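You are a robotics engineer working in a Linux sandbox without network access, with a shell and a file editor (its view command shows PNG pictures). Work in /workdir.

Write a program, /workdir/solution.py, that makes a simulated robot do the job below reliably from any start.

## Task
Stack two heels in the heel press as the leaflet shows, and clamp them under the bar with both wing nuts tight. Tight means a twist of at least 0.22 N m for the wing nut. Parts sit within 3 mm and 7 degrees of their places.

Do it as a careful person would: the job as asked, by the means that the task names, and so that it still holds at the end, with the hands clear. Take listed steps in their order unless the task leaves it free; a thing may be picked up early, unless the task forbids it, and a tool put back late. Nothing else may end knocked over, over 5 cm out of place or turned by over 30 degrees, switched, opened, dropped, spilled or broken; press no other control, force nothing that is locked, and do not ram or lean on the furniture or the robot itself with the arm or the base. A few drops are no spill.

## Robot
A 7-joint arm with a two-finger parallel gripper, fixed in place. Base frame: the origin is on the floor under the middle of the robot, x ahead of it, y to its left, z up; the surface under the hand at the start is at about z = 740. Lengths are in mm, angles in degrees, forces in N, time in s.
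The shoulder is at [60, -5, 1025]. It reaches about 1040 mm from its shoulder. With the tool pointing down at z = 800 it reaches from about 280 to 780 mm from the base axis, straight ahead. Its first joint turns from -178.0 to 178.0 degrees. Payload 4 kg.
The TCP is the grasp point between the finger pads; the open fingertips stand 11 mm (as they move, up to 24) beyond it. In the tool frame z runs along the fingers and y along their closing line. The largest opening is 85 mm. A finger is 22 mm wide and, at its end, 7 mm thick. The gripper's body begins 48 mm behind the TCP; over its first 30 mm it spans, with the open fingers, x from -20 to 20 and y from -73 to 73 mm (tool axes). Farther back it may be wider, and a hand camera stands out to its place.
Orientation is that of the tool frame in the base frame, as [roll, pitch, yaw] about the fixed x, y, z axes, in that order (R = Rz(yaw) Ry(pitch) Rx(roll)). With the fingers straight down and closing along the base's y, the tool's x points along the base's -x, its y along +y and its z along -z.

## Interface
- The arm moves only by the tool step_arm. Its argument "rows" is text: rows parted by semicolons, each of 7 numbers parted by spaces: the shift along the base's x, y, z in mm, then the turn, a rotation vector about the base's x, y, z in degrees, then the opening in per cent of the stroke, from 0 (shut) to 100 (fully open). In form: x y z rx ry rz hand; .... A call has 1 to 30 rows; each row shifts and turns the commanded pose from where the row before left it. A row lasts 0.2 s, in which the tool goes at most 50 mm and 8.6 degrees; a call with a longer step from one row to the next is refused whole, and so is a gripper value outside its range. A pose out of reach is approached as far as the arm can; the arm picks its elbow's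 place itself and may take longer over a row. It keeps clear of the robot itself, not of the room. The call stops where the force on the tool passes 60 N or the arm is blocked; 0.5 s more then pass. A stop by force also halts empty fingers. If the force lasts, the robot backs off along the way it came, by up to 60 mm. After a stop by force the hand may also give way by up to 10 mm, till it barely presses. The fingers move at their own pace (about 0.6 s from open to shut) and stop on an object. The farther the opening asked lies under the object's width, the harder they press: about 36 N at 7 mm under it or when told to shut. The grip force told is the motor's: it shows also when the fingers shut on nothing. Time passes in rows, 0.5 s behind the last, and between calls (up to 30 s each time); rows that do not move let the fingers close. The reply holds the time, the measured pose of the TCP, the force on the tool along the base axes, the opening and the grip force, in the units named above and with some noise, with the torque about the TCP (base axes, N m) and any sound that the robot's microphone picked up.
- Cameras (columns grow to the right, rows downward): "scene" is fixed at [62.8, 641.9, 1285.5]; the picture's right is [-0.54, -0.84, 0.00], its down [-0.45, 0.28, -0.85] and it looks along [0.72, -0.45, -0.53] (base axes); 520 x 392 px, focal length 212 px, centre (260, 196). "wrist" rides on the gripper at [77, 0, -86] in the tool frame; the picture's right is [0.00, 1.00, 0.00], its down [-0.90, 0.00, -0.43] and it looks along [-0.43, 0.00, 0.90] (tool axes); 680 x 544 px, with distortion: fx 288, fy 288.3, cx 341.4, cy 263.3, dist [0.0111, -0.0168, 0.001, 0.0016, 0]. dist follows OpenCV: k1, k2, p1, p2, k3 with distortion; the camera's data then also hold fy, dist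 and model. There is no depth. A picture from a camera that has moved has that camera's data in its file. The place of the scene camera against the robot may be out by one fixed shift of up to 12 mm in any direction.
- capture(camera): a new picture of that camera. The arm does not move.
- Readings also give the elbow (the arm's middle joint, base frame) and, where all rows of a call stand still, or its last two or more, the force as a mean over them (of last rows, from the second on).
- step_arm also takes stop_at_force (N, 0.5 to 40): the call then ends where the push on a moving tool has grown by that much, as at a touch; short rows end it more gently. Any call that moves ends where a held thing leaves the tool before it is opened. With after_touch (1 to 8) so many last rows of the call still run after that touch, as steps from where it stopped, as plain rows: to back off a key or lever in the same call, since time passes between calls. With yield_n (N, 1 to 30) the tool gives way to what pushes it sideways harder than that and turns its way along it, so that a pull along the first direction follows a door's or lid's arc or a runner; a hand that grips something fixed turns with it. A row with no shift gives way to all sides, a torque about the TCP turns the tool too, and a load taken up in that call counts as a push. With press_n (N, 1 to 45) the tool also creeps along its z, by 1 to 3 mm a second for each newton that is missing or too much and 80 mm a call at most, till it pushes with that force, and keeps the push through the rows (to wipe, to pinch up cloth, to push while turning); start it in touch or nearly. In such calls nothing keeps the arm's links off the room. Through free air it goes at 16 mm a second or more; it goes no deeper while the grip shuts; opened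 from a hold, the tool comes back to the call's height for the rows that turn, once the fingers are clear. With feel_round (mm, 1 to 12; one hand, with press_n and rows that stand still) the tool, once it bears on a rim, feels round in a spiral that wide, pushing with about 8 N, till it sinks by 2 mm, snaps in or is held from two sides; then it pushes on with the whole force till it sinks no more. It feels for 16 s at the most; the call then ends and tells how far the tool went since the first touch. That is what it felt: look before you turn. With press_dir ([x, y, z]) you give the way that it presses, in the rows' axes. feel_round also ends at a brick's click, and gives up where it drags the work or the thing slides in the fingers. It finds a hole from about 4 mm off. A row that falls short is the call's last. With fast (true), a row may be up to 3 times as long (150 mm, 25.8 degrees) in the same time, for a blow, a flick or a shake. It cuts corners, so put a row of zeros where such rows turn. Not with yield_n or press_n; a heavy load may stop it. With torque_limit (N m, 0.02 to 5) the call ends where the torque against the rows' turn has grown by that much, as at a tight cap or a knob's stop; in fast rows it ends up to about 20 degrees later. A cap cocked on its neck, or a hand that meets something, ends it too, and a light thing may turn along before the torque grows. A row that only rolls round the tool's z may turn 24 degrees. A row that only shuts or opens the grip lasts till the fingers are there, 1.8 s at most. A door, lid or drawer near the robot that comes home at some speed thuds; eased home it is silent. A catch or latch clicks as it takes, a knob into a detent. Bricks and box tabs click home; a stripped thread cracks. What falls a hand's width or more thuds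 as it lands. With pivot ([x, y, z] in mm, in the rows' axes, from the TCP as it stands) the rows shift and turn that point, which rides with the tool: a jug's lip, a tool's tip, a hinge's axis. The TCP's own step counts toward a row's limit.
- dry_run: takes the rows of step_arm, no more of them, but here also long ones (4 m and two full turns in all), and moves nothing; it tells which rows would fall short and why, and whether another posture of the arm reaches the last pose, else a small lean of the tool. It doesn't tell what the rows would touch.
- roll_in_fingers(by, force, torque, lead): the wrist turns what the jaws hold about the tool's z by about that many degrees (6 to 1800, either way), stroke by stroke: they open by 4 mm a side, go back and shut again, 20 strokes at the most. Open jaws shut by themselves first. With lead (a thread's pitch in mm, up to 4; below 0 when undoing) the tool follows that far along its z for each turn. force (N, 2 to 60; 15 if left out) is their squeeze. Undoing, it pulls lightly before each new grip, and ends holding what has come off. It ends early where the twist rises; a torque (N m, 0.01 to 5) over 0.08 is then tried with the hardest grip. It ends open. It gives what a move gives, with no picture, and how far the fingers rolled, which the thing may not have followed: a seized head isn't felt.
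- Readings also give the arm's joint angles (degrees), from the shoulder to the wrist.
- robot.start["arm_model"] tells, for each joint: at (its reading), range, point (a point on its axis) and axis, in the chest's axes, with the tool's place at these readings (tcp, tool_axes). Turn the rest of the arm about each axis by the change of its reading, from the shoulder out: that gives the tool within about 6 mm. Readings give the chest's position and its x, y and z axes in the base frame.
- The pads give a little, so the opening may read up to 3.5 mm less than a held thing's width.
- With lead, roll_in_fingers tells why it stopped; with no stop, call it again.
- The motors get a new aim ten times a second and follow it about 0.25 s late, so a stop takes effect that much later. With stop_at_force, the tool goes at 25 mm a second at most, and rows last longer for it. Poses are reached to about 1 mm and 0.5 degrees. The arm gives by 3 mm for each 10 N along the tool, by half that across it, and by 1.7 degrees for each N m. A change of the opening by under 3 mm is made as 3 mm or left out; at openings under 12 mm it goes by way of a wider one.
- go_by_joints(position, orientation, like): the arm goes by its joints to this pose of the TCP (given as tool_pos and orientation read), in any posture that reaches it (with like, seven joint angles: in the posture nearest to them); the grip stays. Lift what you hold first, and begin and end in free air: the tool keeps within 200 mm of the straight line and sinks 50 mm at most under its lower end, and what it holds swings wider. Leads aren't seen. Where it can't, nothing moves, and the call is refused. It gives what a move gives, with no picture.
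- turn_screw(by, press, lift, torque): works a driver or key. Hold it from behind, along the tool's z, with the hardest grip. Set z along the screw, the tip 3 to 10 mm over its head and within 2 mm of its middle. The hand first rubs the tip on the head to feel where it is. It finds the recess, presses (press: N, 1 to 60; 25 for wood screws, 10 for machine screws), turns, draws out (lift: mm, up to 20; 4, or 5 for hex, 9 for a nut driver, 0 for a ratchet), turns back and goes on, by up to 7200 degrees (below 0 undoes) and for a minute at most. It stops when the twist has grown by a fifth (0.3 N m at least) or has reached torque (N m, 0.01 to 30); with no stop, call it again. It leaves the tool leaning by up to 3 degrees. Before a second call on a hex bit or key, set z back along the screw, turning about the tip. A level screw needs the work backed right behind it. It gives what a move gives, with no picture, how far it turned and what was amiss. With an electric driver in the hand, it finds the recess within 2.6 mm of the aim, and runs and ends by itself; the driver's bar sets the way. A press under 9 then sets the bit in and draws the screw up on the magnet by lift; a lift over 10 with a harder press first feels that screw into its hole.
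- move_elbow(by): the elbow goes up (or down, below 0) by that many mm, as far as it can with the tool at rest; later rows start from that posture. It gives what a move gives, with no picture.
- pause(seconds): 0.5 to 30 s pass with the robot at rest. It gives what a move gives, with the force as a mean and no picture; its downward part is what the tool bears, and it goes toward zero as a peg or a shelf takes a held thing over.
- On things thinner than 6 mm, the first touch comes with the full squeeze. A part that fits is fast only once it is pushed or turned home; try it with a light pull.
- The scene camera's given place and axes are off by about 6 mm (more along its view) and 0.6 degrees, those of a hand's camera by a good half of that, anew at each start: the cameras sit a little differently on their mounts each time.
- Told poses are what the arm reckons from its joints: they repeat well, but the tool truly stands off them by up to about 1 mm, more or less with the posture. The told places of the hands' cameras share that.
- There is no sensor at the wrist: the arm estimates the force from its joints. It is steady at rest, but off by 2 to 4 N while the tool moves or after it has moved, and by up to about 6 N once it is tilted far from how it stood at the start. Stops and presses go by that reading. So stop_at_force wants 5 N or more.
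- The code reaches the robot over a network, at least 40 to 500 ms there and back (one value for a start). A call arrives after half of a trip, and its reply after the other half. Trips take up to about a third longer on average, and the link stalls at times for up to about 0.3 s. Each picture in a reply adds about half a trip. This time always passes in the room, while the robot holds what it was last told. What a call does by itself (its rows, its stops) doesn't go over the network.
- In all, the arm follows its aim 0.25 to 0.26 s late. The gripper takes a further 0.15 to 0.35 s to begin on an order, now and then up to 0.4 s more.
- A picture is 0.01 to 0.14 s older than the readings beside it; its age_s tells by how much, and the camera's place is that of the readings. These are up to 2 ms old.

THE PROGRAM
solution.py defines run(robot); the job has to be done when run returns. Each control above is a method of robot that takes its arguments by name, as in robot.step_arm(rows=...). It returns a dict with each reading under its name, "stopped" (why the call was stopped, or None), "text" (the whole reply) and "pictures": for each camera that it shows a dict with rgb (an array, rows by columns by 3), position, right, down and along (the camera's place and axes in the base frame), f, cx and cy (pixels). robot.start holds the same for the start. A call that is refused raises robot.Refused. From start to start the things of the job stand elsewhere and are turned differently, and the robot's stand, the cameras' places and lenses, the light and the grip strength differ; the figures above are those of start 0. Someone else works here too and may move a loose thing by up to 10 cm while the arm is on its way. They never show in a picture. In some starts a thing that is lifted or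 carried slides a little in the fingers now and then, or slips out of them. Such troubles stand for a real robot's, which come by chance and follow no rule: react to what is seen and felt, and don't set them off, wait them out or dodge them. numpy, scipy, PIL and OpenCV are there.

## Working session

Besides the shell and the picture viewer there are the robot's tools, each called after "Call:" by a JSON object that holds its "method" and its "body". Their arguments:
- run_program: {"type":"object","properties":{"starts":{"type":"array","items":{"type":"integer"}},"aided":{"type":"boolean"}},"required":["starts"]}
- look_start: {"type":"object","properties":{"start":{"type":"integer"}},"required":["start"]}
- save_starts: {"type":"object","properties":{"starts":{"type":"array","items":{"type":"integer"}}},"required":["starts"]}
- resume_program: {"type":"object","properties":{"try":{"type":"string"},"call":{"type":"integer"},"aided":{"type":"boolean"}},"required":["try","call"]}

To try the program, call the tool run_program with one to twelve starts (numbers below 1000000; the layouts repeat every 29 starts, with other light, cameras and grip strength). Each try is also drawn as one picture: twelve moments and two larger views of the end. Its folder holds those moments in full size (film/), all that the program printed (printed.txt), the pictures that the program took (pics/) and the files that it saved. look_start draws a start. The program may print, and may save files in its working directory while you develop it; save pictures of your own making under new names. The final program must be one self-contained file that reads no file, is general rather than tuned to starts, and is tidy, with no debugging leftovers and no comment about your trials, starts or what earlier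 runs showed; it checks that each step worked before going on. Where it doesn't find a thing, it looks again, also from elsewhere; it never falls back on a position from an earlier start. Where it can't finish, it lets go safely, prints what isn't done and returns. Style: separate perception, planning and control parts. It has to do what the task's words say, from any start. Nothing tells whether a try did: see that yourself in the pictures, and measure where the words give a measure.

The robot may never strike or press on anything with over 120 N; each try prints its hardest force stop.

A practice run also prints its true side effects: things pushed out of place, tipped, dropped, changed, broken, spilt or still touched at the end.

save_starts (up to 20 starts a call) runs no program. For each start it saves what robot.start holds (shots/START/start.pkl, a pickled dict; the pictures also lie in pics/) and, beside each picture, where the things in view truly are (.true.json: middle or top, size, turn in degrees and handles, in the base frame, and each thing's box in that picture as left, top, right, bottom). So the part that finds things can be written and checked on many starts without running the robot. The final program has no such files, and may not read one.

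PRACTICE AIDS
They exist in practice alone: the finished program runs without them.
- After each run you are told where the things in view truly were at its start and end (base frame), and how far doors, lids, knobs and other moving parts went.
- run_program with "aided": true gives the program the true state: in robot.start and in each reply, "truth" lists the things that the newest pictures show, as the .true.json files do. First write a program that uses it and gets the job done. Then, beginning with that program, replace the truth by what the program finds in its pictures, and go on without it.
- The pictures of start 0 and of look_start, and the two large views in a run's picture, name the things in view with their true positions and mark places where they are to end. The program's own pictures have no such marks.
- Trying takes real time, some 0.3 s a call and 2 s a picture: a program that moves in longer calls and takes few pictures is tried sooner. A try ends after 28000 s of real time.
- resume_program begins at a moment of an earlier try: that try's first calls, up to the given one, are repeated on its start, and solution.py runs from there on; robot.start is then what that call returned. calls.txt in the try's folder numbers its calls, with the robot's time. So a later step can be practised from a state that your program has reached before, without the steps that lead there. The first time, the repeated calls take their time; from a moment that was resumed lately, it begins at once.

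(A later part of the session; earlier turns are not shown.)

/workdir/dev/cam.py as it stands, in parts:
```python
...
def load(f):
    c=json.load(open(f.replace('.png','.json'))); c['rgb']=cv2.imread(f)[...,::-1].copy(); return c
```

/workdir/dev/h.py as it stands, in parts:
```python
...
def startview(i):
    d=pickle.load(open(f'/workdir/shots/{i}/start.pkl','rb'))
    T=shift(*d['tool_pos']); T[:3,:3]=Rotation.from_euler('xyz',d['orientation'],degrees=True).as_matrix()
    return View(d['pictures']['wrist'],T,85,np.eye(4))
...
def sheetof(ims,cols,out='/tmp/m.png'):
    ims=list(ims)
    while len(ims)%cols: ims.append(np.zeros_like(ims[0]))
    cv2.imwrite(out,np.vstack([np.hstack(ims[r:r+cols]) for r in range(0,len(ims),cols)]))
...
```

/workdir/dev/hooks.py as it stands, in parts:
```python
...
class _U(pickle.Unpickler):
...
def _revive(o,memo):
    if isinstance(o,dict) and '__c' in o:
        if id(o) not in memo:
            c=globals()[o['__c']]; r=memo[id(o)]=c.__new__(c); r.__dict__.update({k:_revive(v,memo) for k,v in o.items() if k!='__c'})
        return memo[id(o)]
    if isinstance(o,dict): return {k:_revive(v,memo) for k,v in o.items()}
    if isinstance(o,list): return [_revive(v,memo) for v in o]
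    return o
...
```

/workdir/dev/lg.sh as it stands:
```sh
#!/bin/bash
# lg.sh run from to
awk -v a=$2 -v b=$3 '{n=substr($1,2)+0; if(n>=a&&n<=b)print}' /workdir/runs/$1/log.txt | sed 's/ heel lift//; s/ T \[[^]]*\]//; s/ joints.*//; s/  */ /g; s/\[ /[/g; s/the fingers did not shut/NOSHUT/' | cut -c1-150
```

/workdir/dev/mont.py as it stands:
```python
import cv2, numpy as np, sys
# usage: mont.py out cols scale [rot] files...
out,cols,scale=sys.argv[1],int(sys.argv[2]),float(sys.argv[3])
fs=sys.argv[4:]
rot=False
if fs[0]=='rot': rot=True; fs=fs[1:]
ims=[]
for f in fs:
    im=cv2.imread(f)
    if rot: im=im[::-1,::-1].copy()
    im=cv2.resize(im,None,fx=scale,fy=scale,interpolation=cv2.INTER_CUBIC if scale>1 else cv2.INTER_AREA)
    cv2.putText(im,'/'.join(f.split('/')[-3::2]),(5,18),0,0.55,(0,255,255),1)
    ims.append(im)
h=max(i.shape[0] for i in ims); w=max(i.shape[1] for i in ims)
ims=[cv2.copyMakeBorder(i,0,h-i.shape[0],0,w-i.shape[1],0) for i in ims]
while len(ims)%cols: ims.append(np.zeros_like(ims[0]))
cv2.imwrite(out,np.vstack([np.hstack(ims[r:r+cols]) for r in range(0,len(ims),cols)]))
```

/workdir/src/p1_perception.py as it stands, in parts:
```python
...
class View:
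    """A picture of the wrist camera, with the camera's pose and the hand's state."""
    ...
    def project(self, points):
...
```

Call:
{"method": "save_starts", "body": {"starts": [87,88,89,90,91,92,93,94,95,96,97,98,99,100,101,102,103,104,105,106]}}

```text
shots/87: start.pkl, pics/000_scene.true.json, pics/000_wrist.true.json
shots/88: start.pkl, pics/000_scene.true.json, pics/000_wrist.true.json
shots/89: start.pkl, pics/000_scene.true.json, pics/000_wrist.true.json
shots/90: start.pkl, pics/000_scene.true.json, pics/000_wrist.true.json
shots/91: start.pkl, pics/000_scene.true.json, pics/000_wrist.true.json
shots/92: start.pkl, pics/000_scene.true.json, pics/000_wrist.true.json
shots/93: start.pkl, pics/000_scene.true.json, pics/000_wrist.true.json
shots/94: start.pkl, pics/000_scene.true.json, pics/000_wrist.true.json
shots/95: start.pkl, pics/000_scene.true.json, pics/000_wrist.true.json
shots/96: start.pkl, pics/000_scene.true.json, pics/000_wrist.true.json
shots/97: start.pkl, pics/000_scene.true.json, pics/000_wrist.true.json
shots/98: start.pkl, pics/000_scene.true.json, pics/000_wrist.true.json
shots/99: start.pkl, pics/000_scene.true.json, pics/000_wrist.true.json
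shots/100: start.pkl, pics/000_scene.true.json, pics/000_wrist.true.json
shots/101: start.pkl, pics/000_scene.true.json, pics/000_wrist.true.json
shots/102: start.pkl, pics/000_scene.true.json, pics/000_wrist.true.json
shots/103: start.pkl, pics/000_scene.true.json, pics/000_wrist.true.json
shots/104: start.pkl, pics/000_scene.true.json, pics/000_wrist.true.json
shots/105: start.pkl, pics/000_scene.true.json, pics/000_wrist.true.json
shots/106: start.pkl, pics/000_scene.true.json, pics/000_wrist.true.json
```

Call:
{"method": "save_starts", "body": {"starts": [116,117,118,119,120,121,122,123,124,125,126,127,128,129,130,131,132,133,134,135]}}

```text
shots/116: start.pkl, pics/000_scene.true.json, pics/000_wrist.true.json
shots/117: start.pkl, pics/000_scene.true.json, pics/000_wrist.true.json
shots/118: start.pkl, pics/000_scene.true.json, pics/000_wrist.true.json
shots/119: start.pkl, pics/000_scene.true.json, pics/000_wrist.true.json
shots/120: start.pkl, pics/000_scene.true.json, pics/000_wrist.true.json
shots/121: start.pkl, pics/000_scene.true.json, pics/000_wrist.true.json
shots/122: start.pkl, pics/000_scene.true.json, pics/000_wrist.true.json
shots/123: start.pkl, pics/000_scene.true.json, pics/000_wrist.true.json
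shots/124: start.pkl, pics/000_scene.true.json, pics/000_wrist.true.json
shots/125: start.pkl, pics/000_scene.true.json, pics/000_wrist.true.json
shots/126: start.pkl, pics/000_scene.true.json, pics/000_wrist.true.json
shots/127: start.pkl, pics/000_scene.true.json, pics/000_wrist.true.json
shots/128: start.pkl, pics/000_scene.true.json, pics/000_wrist.true.json
shots/129: start.pkl, pics/000_scene.true.json, pics/000_wrist.true.json
shots/130: start.pkl, pics/000_scene.true.json, pics/000_wrist.true.json
shots/131: start.pkl, pics/000_scene.true.json, pics/000_wrist.true.json
shots/132: start.pkl, pics/000_scene.true.json, pics/000_wrist.true.json
shots/133: start.pkl, pics/000_scene.true.json, pics/000_wrist.true.json
shots/134: start.pkl, pics/000_scene.true.json, pics/000_wrist.true.json
shots/135: start.pkl, pics/000_scene.true.json, pics/000_wrist.true.json
```

```bash
cd /workdir && cat > dev/t_cam.py <<'E'
exec(open('/workdir/dev/h.py').read())
import os
def sharp(rgb):
    g=rgb.astype(np.float32).mean(2)
    def grad(s):
        b=cv2.GaussianBlur(g,(0,0),s); return np.hypot(cv2.Sobel(b,-1,1,0),cv2.Sobel(b,-1,0,1))
    a,b=grad(0.5),grad(1.6)
    m=(b>=np.percentile(b,97.5))&(a>=cv2.dilate(a,np.ones((3,3)))*0.9)
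    r=np.percentile(a[m]/b[m],70)
    return np.sqrt(max(0,(1.6**2-r*r*0.25)/(r*r-1)-0.5))
rows=[]
for i in sorted(int(s) for s in os.listdir('shots')):
    d=pickle.load(open(f'shots/{i}/start.pkl','rb')); p=d['pictures']['wrist']; rgb=np.asarray(p['rgb']); v=startview(i)
    g=rgb.astype(np.float32); free=v.free>0
    flat=free&(np.abs(v.rgb-1).max(2)<0.15)
    noise=1.48*np.median(np.abs((g-cv2.GaussianBlur(g,(0,0),1.0))[flat]))
    bench=np.median(g[flat],0)
    rows.append((i,sharp(rgb),noise,100*noise/bench.mean(),bench.mean(),bench[0]/bench[1],bench[2]/bench[1],flat.mean(),p['f']))
R=np.array(rows); np.save('/tmp/cam.npy',R)
for c,n in enumerate('blur noise noise% bench r/g b/g flat f'.split(),1):
    o=np.argsort(R[:,c]); print(n,np.percentile(R[:,c],[0,10,50,90,100]),'low',R[o[:4],0].astype(int),'high',R[o[::-1][:8],0].astype(int))
print([(int(r[0]),round(r[1],2)) for r in R if r[0] in (0,1,2,3,4,5,6,7,8,9,10,11,12,13,14,15,16,17,18,19,29,30,32,33,34,35,36,37,38,39,42,61,62,63)])
E
python3 dev/t_cam.py | sed 's/np.float64//g'
```

```text
blur [0.   0.   0.39 0.84 0.98] low [ 0  3 10 39] high [37 63 64 92 29 93 58 88]
noise [0.6  0.76 1.11 1.82 2.04] low [ 37  35 127  93] high [133   0  47  29  98 103 105 128]
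noise% [0.25 0.5  0.76 1.22 1.68] low [35 93 37 89] high [128  47 103  29  43  33   0  41]
bench [114.33 134.57 152.17 173.33 255.  ] low [128  48  33  12] high [35 99 63 94 88 75  5 61]
r/g [0.9  0.95 1.   1.04 1.09] low [32 67 89  5] high [ 10  42  18  90 127  66  58  60]
b/g [0.86 0.9  0.95 0.99 1.12] low [10 65 36 18] high [ 32  71  70  35   4   2 102  16]
flat [0.05 0.17 0.25 0.36 0.46] low [98  9 32 64] high [ 16  95  91  70 119  19 132  14]
f [288. 288. 288. 288. 288.] low [0 1 2 3] high [135 134 133 132 131 130 129 128]
[(0, (0.0)), (1, (0.52)), (2, (0.19)), (3, (0.0)), (4, (0.53)), (5, (0.31)), (6, (0.53)), (7, (0.86)), (8, (0.38)), (9, (0.44)), (10, (0.0)), (11, (0.46)), (12, (0.52)), (13, (0.84)), (14, (0.35)), (15, (0.85)), (16, (0.0)), (17, (0.29)), (18, (0.65)), (19, (0.0)), (29, (0.92)), (30, (0.37)), (32, (0.0)), (33, (0.0)), (34, (0.59)), (35, (0.32)), (36, (0.75)), (37, (0.98)), (38, (0.37)), (39, (0.0)), (42, (0.09)), (61, (0.38)), (62, (0.58)), (63, (0.96))]
```

```bash
cd /workdir && python3 -c "
import numpy as np
R=np.load('/tmp/cam.npy'); print([(int(r[0]),int(r[4])) for r in R[np.argsort(-R[:,4])[:12]]])"; python3 dev/mont.py /tmp/m.png 4 0.48 $(for i in 35 99 63 94 88 128 48 32 10 64 127 98; do echo shots/$i/pics/000_wrist.png; done)
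```

```text
[(35, 255), (99, 196), (63, 193), (94, 189), (88, 178), (75, 177), (5, 176), (61, 175), (7, 174), (10, 173), (87, 173), (4, 172)]
```

View /tmp/m.png

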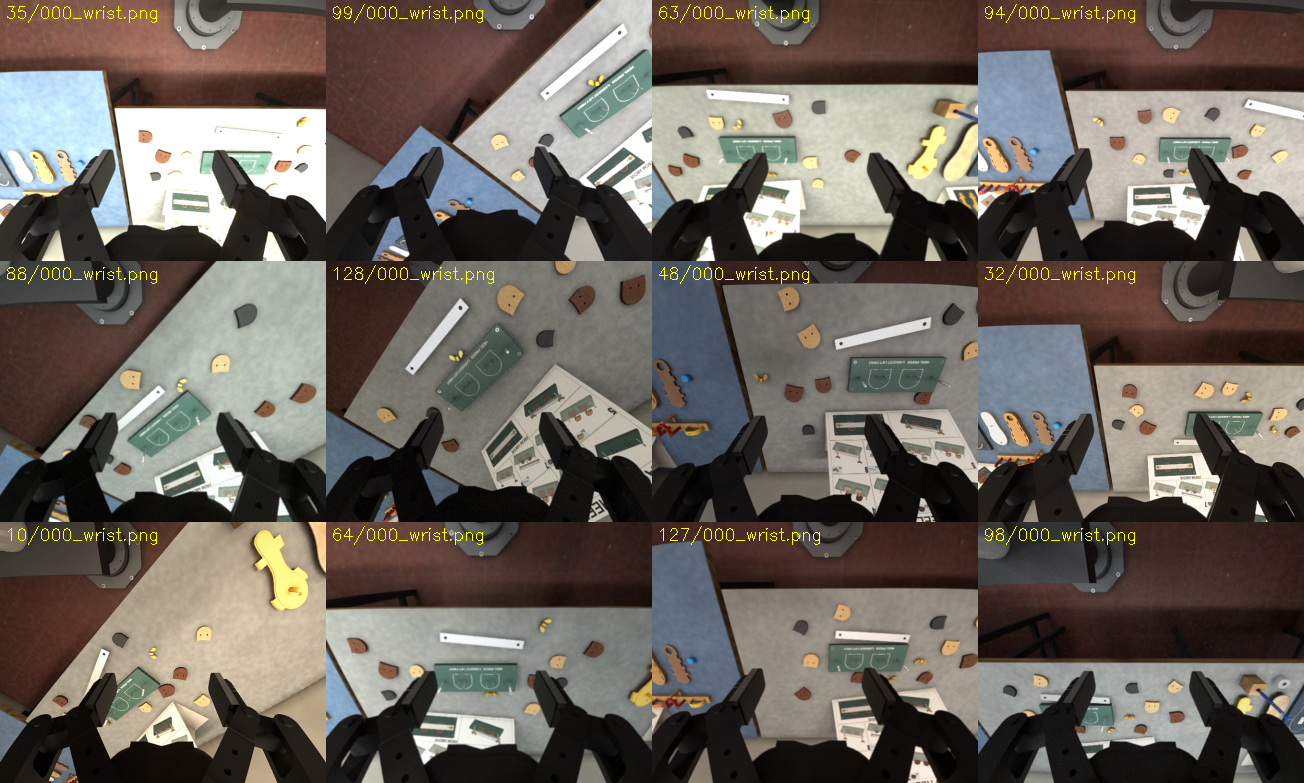

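```bash
cd /workdir && dev/lg.sh 036_start35 388 460 | cut -c1-150 | grep -v "TROUBLE\|RECOVER" | head -30; echo; dev/lg.sh 036_start36 345 460 | cut -c1-150 | grep -v "TROUBLE\|RECOVER" | tail -42; python3 dev/mont.py /tmp/m.png 4 0.8 $(ls runs/036_start35/ov/{39,42,45}*.png | head -4) $(ls runs/036_start36/ov/4*.png | tail -4) $(ls runs/036_start39/ov/4[1-9]*.png | head -8)
```

```text
[390] === advance wing nut 1 clock 858.9 real 760
[393] rest aim wing nut GONE [749.05 47.81 747.51]
[395] search [[754. 48. 876.]] missing ['wing nut']
[401] inspect wing nut [758. 553. 759.] 2 None
[409] inspect wing nut [1006. -410. 759.] 4 None
[419] inspect wing nut [741. 42. 759.] 4 None
[421] parts wing[749, 48]
[421] === advance wing nut 1 clock 929.5 real 823
[424] rest aim wing nut GONE [749.07 48.11 747.55]
[426] search [[754. 48. 876.]] missing ['wing nut']
[432] inspect wing nut [757. 553. 759.] 2 None
[440] inspect wing nut [1008. -409. 759.] 4 None
[450] inspect wing nut [439. -443. 759.] 4 None
[452] parts wing[749, 48]
[452] === advance wing nut 1 clock 1008.5 real 885
[455] rest aim wing nut GONE [748.98 48.01 747.53]
[457] search [[725. 47. 876.]] missing ['wing nut']

[379] === advance wing nut 1 clock 792.8 real 693
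[382] rest aim wing nut moved [-0.68 -1.35 -1.16 -10.71 17.24 -3. ]
[382] === advance wing nut 1 clock 799.8 real 697
[384] rest aim wing nut moved [0.19 0.84 1.13 -9.76 -34.7 10.84]
[384] take wing nut [626.57 205.37 748.22] slant 99 tilt 0 roll 0 pinch 0 42.0 open 56.0
[387] stop_a=8 pos [625.9, 205.3, 762.0] F [-1.0, 1.4, 0.9] w 56.2 
[389] set down slant 99 tool slant 0
[392] stop_a=6 pos [546.6, 190.0, 762.3] F [-1.5, 1.5, 2.2] w 41.4 stopped in row 19: touch
[394] === advance wing nut 1 clock 828.3 real 714
[396] rest aim wing nut moved [-0.57 0.3 -0.99 13.38 33.51 -11.69]
[396] === advance wing nut 1 clock 830.9 real 717
[398] rest aim wing nut moved [0.52 0.41 0.92 -13.07 -34.12 11.69]
[398] take wing nut [547.05 190.79 748.15] slant 99 tilt 0 roll 0 pinch 0 42.0 open 56.0
[401] stop_a=8 pos [556.7, 193.8, 762.1] F [-1.9, -0.2, 1.6] w 56.2 
[403] set down slant 99 tool slant 0
[406] stop_a=6 pos [549.7, 200.0, 762.2] F [-0.7, 1.1, 1.8] w 41.4 stopped in row 19: touch
[408] === advance wing nut 1 clock 861.5 real 735
[410] rest aim wing nut moved [0.55 -1.32 -1.13 -22.64 27.15 -11.52]
[410] === advance wing nut 1 clock 863.8 real 738
[412] rest aim wing nut moved [-0.55 0.04 0.6 -8.05 -12.5 11.59]
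[412] === advance wing nut 1 clock 867.7 real 741
[414] rest aim wing nut moved [0.99 0.65 0.22 38.43 10.03 -10.62]
[414] take wing nut [548.08 189.46 747.85] slant 97 tilt 0 roll 0 pinch 0 42.0 open 56.0
[417] stop_a=8 pos [550.5, 198.7, 762.1] F [-1.6, 0.0, 0.8] w 56.2 
[419] set down slant 97 tool slant 0
[422] stop_a=6 pos [556.5, 193.7, 762.0] F [-0.9, 1.0, 1.7] w 41.4 stopped in row 19: touch
[424] === advance wing nut 1 clock 897.7 real 764
[426] rest aim wing nut moved [-0.83 0.45 -0.59 -31.64 19.3 9.16]
[426] === advance wing nut 1 clock 900.1 real 766
[428] rest aim wing nut moved [0.73 -0.22 0.99 32.57 -18.07 -10.93]
[428] take wing nut [546.99 190.3 748.25] slant 98 tilt 0 roll 0 pinch 0 42.0 open 56.0
[431] stop_a=8 pos [546.1, 190.0, 761.7] F [-1.1, 0.4, 1.9] w 56.2 
[433] set down slant 98 tool slant 0
[436] stop_a=6 pos [546.6, 189.4, 762.3] F [-1.7, 0.2, 2.8] w 41.4 stopped in row 18: touch
[438] === advance wing nut 1 clock 930.2 real 791
[440] rest aim wing nut moved [-0.38 -0.77 -1.29 -31.09 -18.73 11.53]
[440] === advance wing nut 1 clock 932.7 real 795
[442] rest aim wing nut moved [0.62 -0.56 0.19 -2.3 13.37 -10.77]
[442] take wing nut [547.33 188.75 747.14] slant 131 tilt -30 roll 0 pinch 0 42.0 open 56.0
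[445] stop_a=8 pos [547.9, 195.5, 764.4] F [-0.5, -2.2, 1.8] w 56.2 
[447] set down slant 39 tool slant 62
[450] stop_a=6 pos [529.5, 192.5, 760.2] F [-4.5, 1.2, 4.3] w 41.4 stopped in row 18: touch
```

View /tmp/m.png

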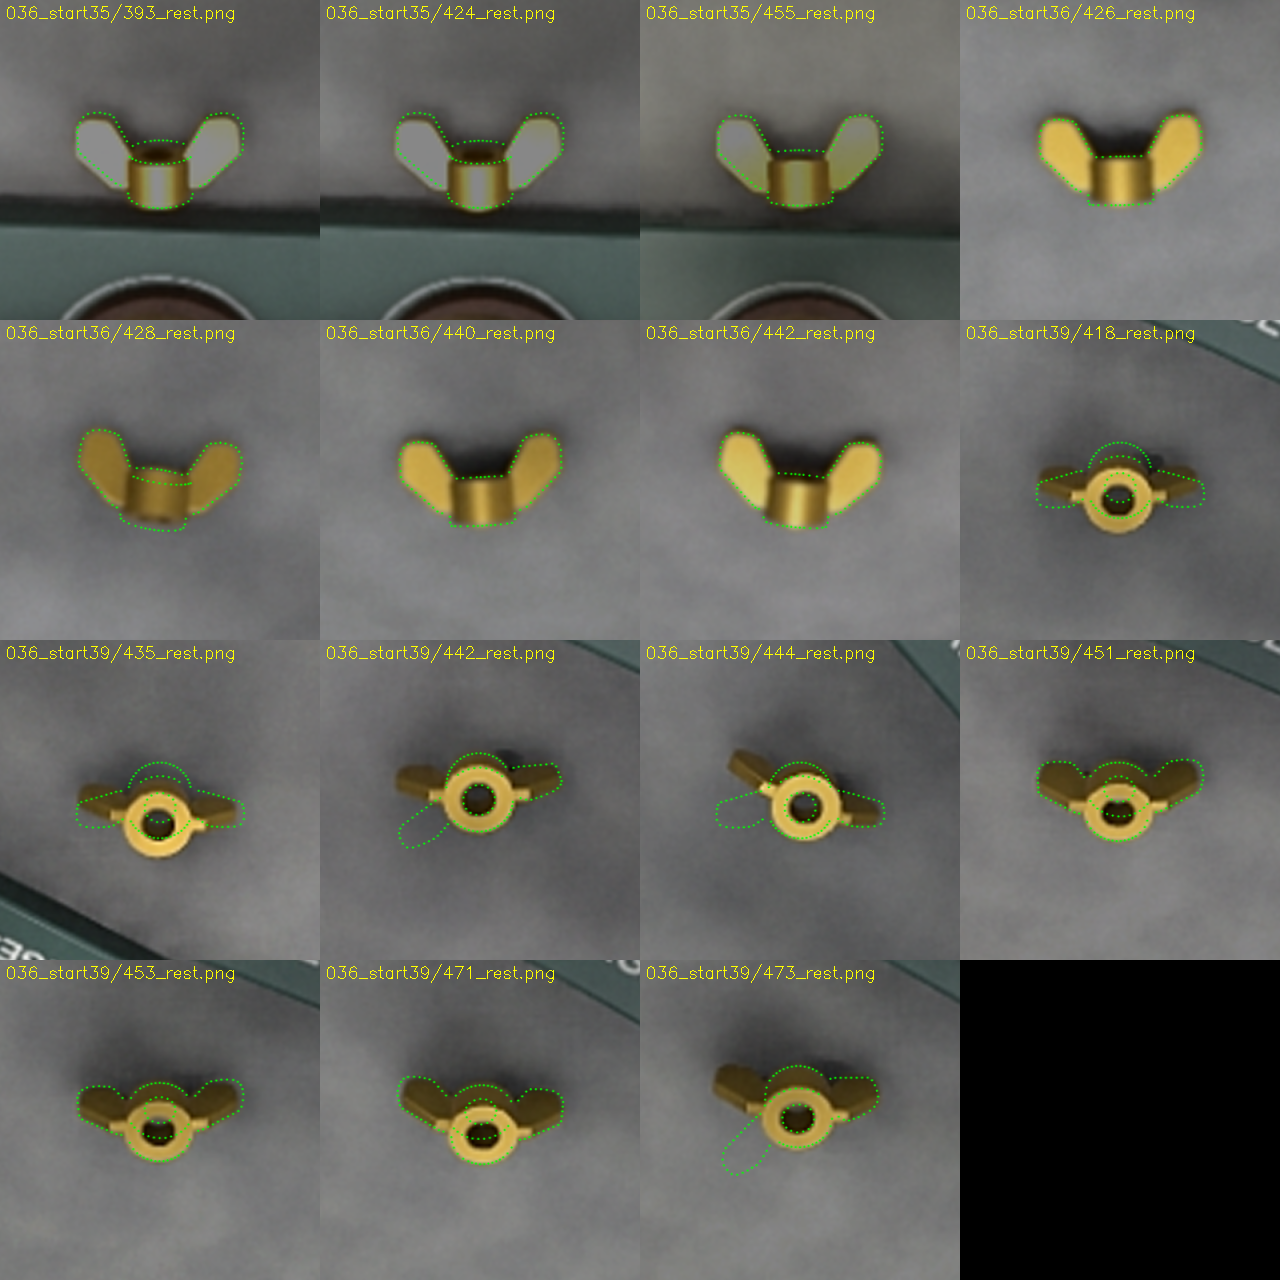

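```bash
cd /workdir
cat > /tmp/a.py <<'E'
exec(open('/workdir/dev/h.py').read())
ims=[]
for run,f,c in (('036_start35','419_fallen.pk',(749,48,748)),('036_start39','430_fallen.pk',None),('036_start39','517_fallen.pk',None)):
    d=_revive(_U(open(f'/workdir/runs/{run}/fits/{f}','rb')).load(),{}); print(d['near'])
    for v in d['views']:
        V=View(*v); raw=np.asarray(v[0]['rgb']); u,w=V.project(c or d['near']).round().astype(int)
        im=cv2.copyMakeBorder(raw,50,50,50,50,0)[w:w+100,u:u+100,::-1]; ims.append(cv2.resize(im,(300,300),interpolation=cv2.INTER_CUBIC))
sheetof(ims,4)
E
python3 /tmp/a.py; python3 - <<'E'
import glob,numpy as np
from PIL import Image
for r in ('036_start35','036_start63'):
    print(r,[int(np.percentile(np.array(Image.open(f))[:300].mean(2),70)) for f in sorted(glob.glob(f'/workdir/runs/{r}/pics/*wrist.png'))][:90])
E
```

```text
[741.34  42.28 759.13]
[523.33 162.54 760.08]
[513.71 162.5  760.08]
036_start35 [220, 254, 250, 224, 252, 228, 215, 245, 212, 235, 219, 253, 223, 186, 168, 220, 234, 235, 184, 97, 214, 248, 243, 247, 241, 251, 252, 199, 228, 220, 221, 238, 248, 225, 222, 211, 228, 211, 224, 216, 219, 241, 219, 247, 234, 229, 236, 239, 232, 243, 211, 218, 236, 234, 241, 227, 214, 218, 200, 219, 233, 238, 230, 240, 225, 221, 240, 239, 253, 249, 245, 238, 249, 238, 247, 236, 226, 233, 219, 229, 230, 247, 217, 226, 230, 212, 215, 220, 246, 232]
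036_start63 [181, 177, 170, 165, 161, 165, 163, 181, 165, 158, 156, 151, 164, 171, 159, 159, 149, 166, 172, 183, 157, 153, 163, 161, 181, 209, 192, 197, 204, 170, 169, 162, 165, 163, 166, 172, 161, 170, 167, 159, 159, 155, 169, 155, 155, 170, 159, 162, 172, 155, 176, 164, 164, 191, 162, 167, 154, 163, 180, 172, 182, 154, 152, 167, 166, 159, 165, 168, 171, 163, 183, 166, 172, 151, 176, 174, 161, 149, 166, 149, 146, 161, 165, 219, 144, 158, 147, 173]
```

View /tmp/m.png

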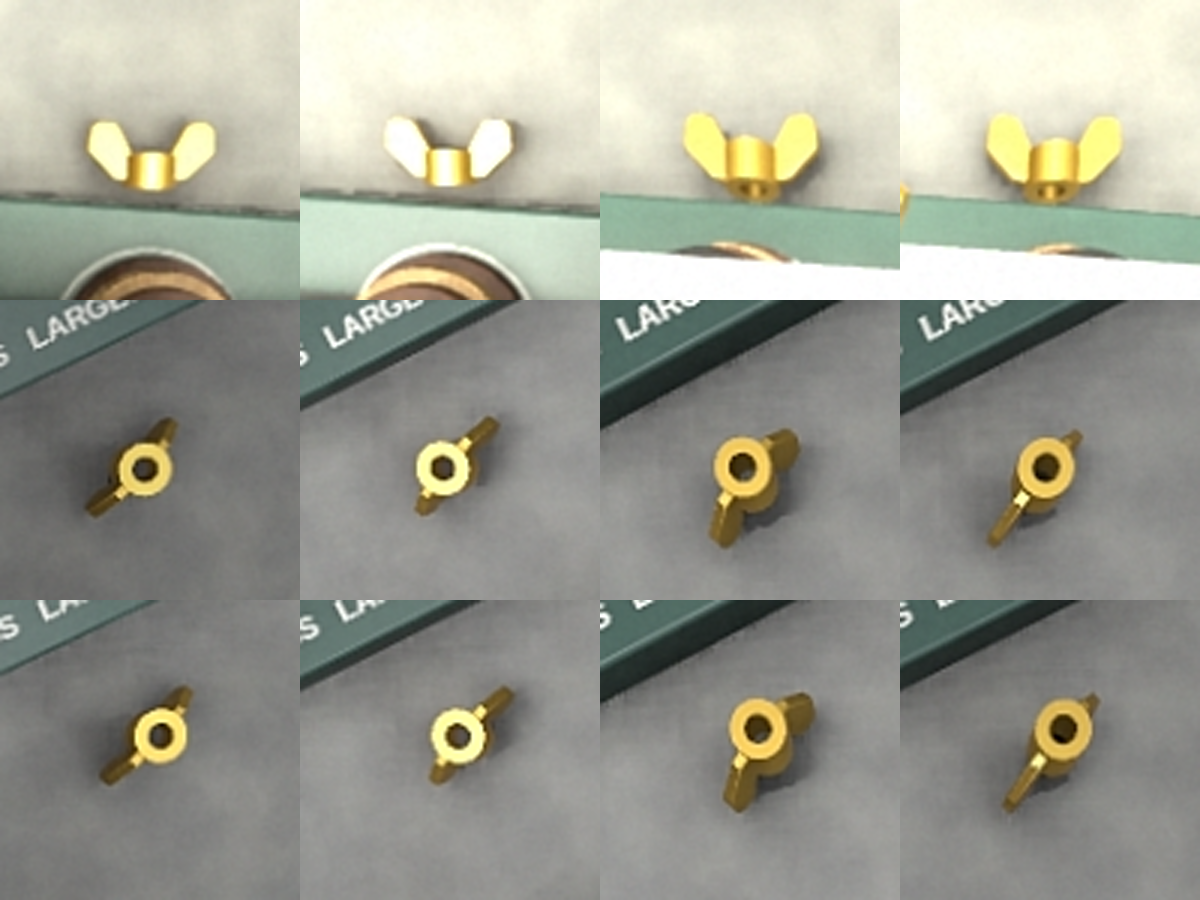

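```bash
cd /workdir; ls; ls src dev; wc -l src/*
```

```text
dev
pics
runs
shots
solution.py
src
start0
dev:
ba.py
build.sh
cam.py
ed.py
exp_drag.py
exp_drop.py
exp_go.py
exp_nut.py
exp_nut2.py
exp_post.py
exp_slip.py
exp_survey.py
exp_tight.py
exp_touch.py
go.txt
h.py
hooks.py
lg.sh
lib0.py
lib1.py
mont.py
sum.sh
t_bias.py
t_cal.py
t_cam.py
t_fall.py
t_fall2.py
t_false.py
t_moved.py
t_nut.py
t_parts.py
t_plan.py
t_plate.py
t_plate2.py

src:
p0_models.py
p1_perception.py
p2_planning.py
p3_control.py
p4_job.py
   420 src/p0_models.py
   540 src/p1_perception.py
   511 src/p2_planning.py
   116 src/p3_control.py
   494 src/p4_job.py
  2081 total
```

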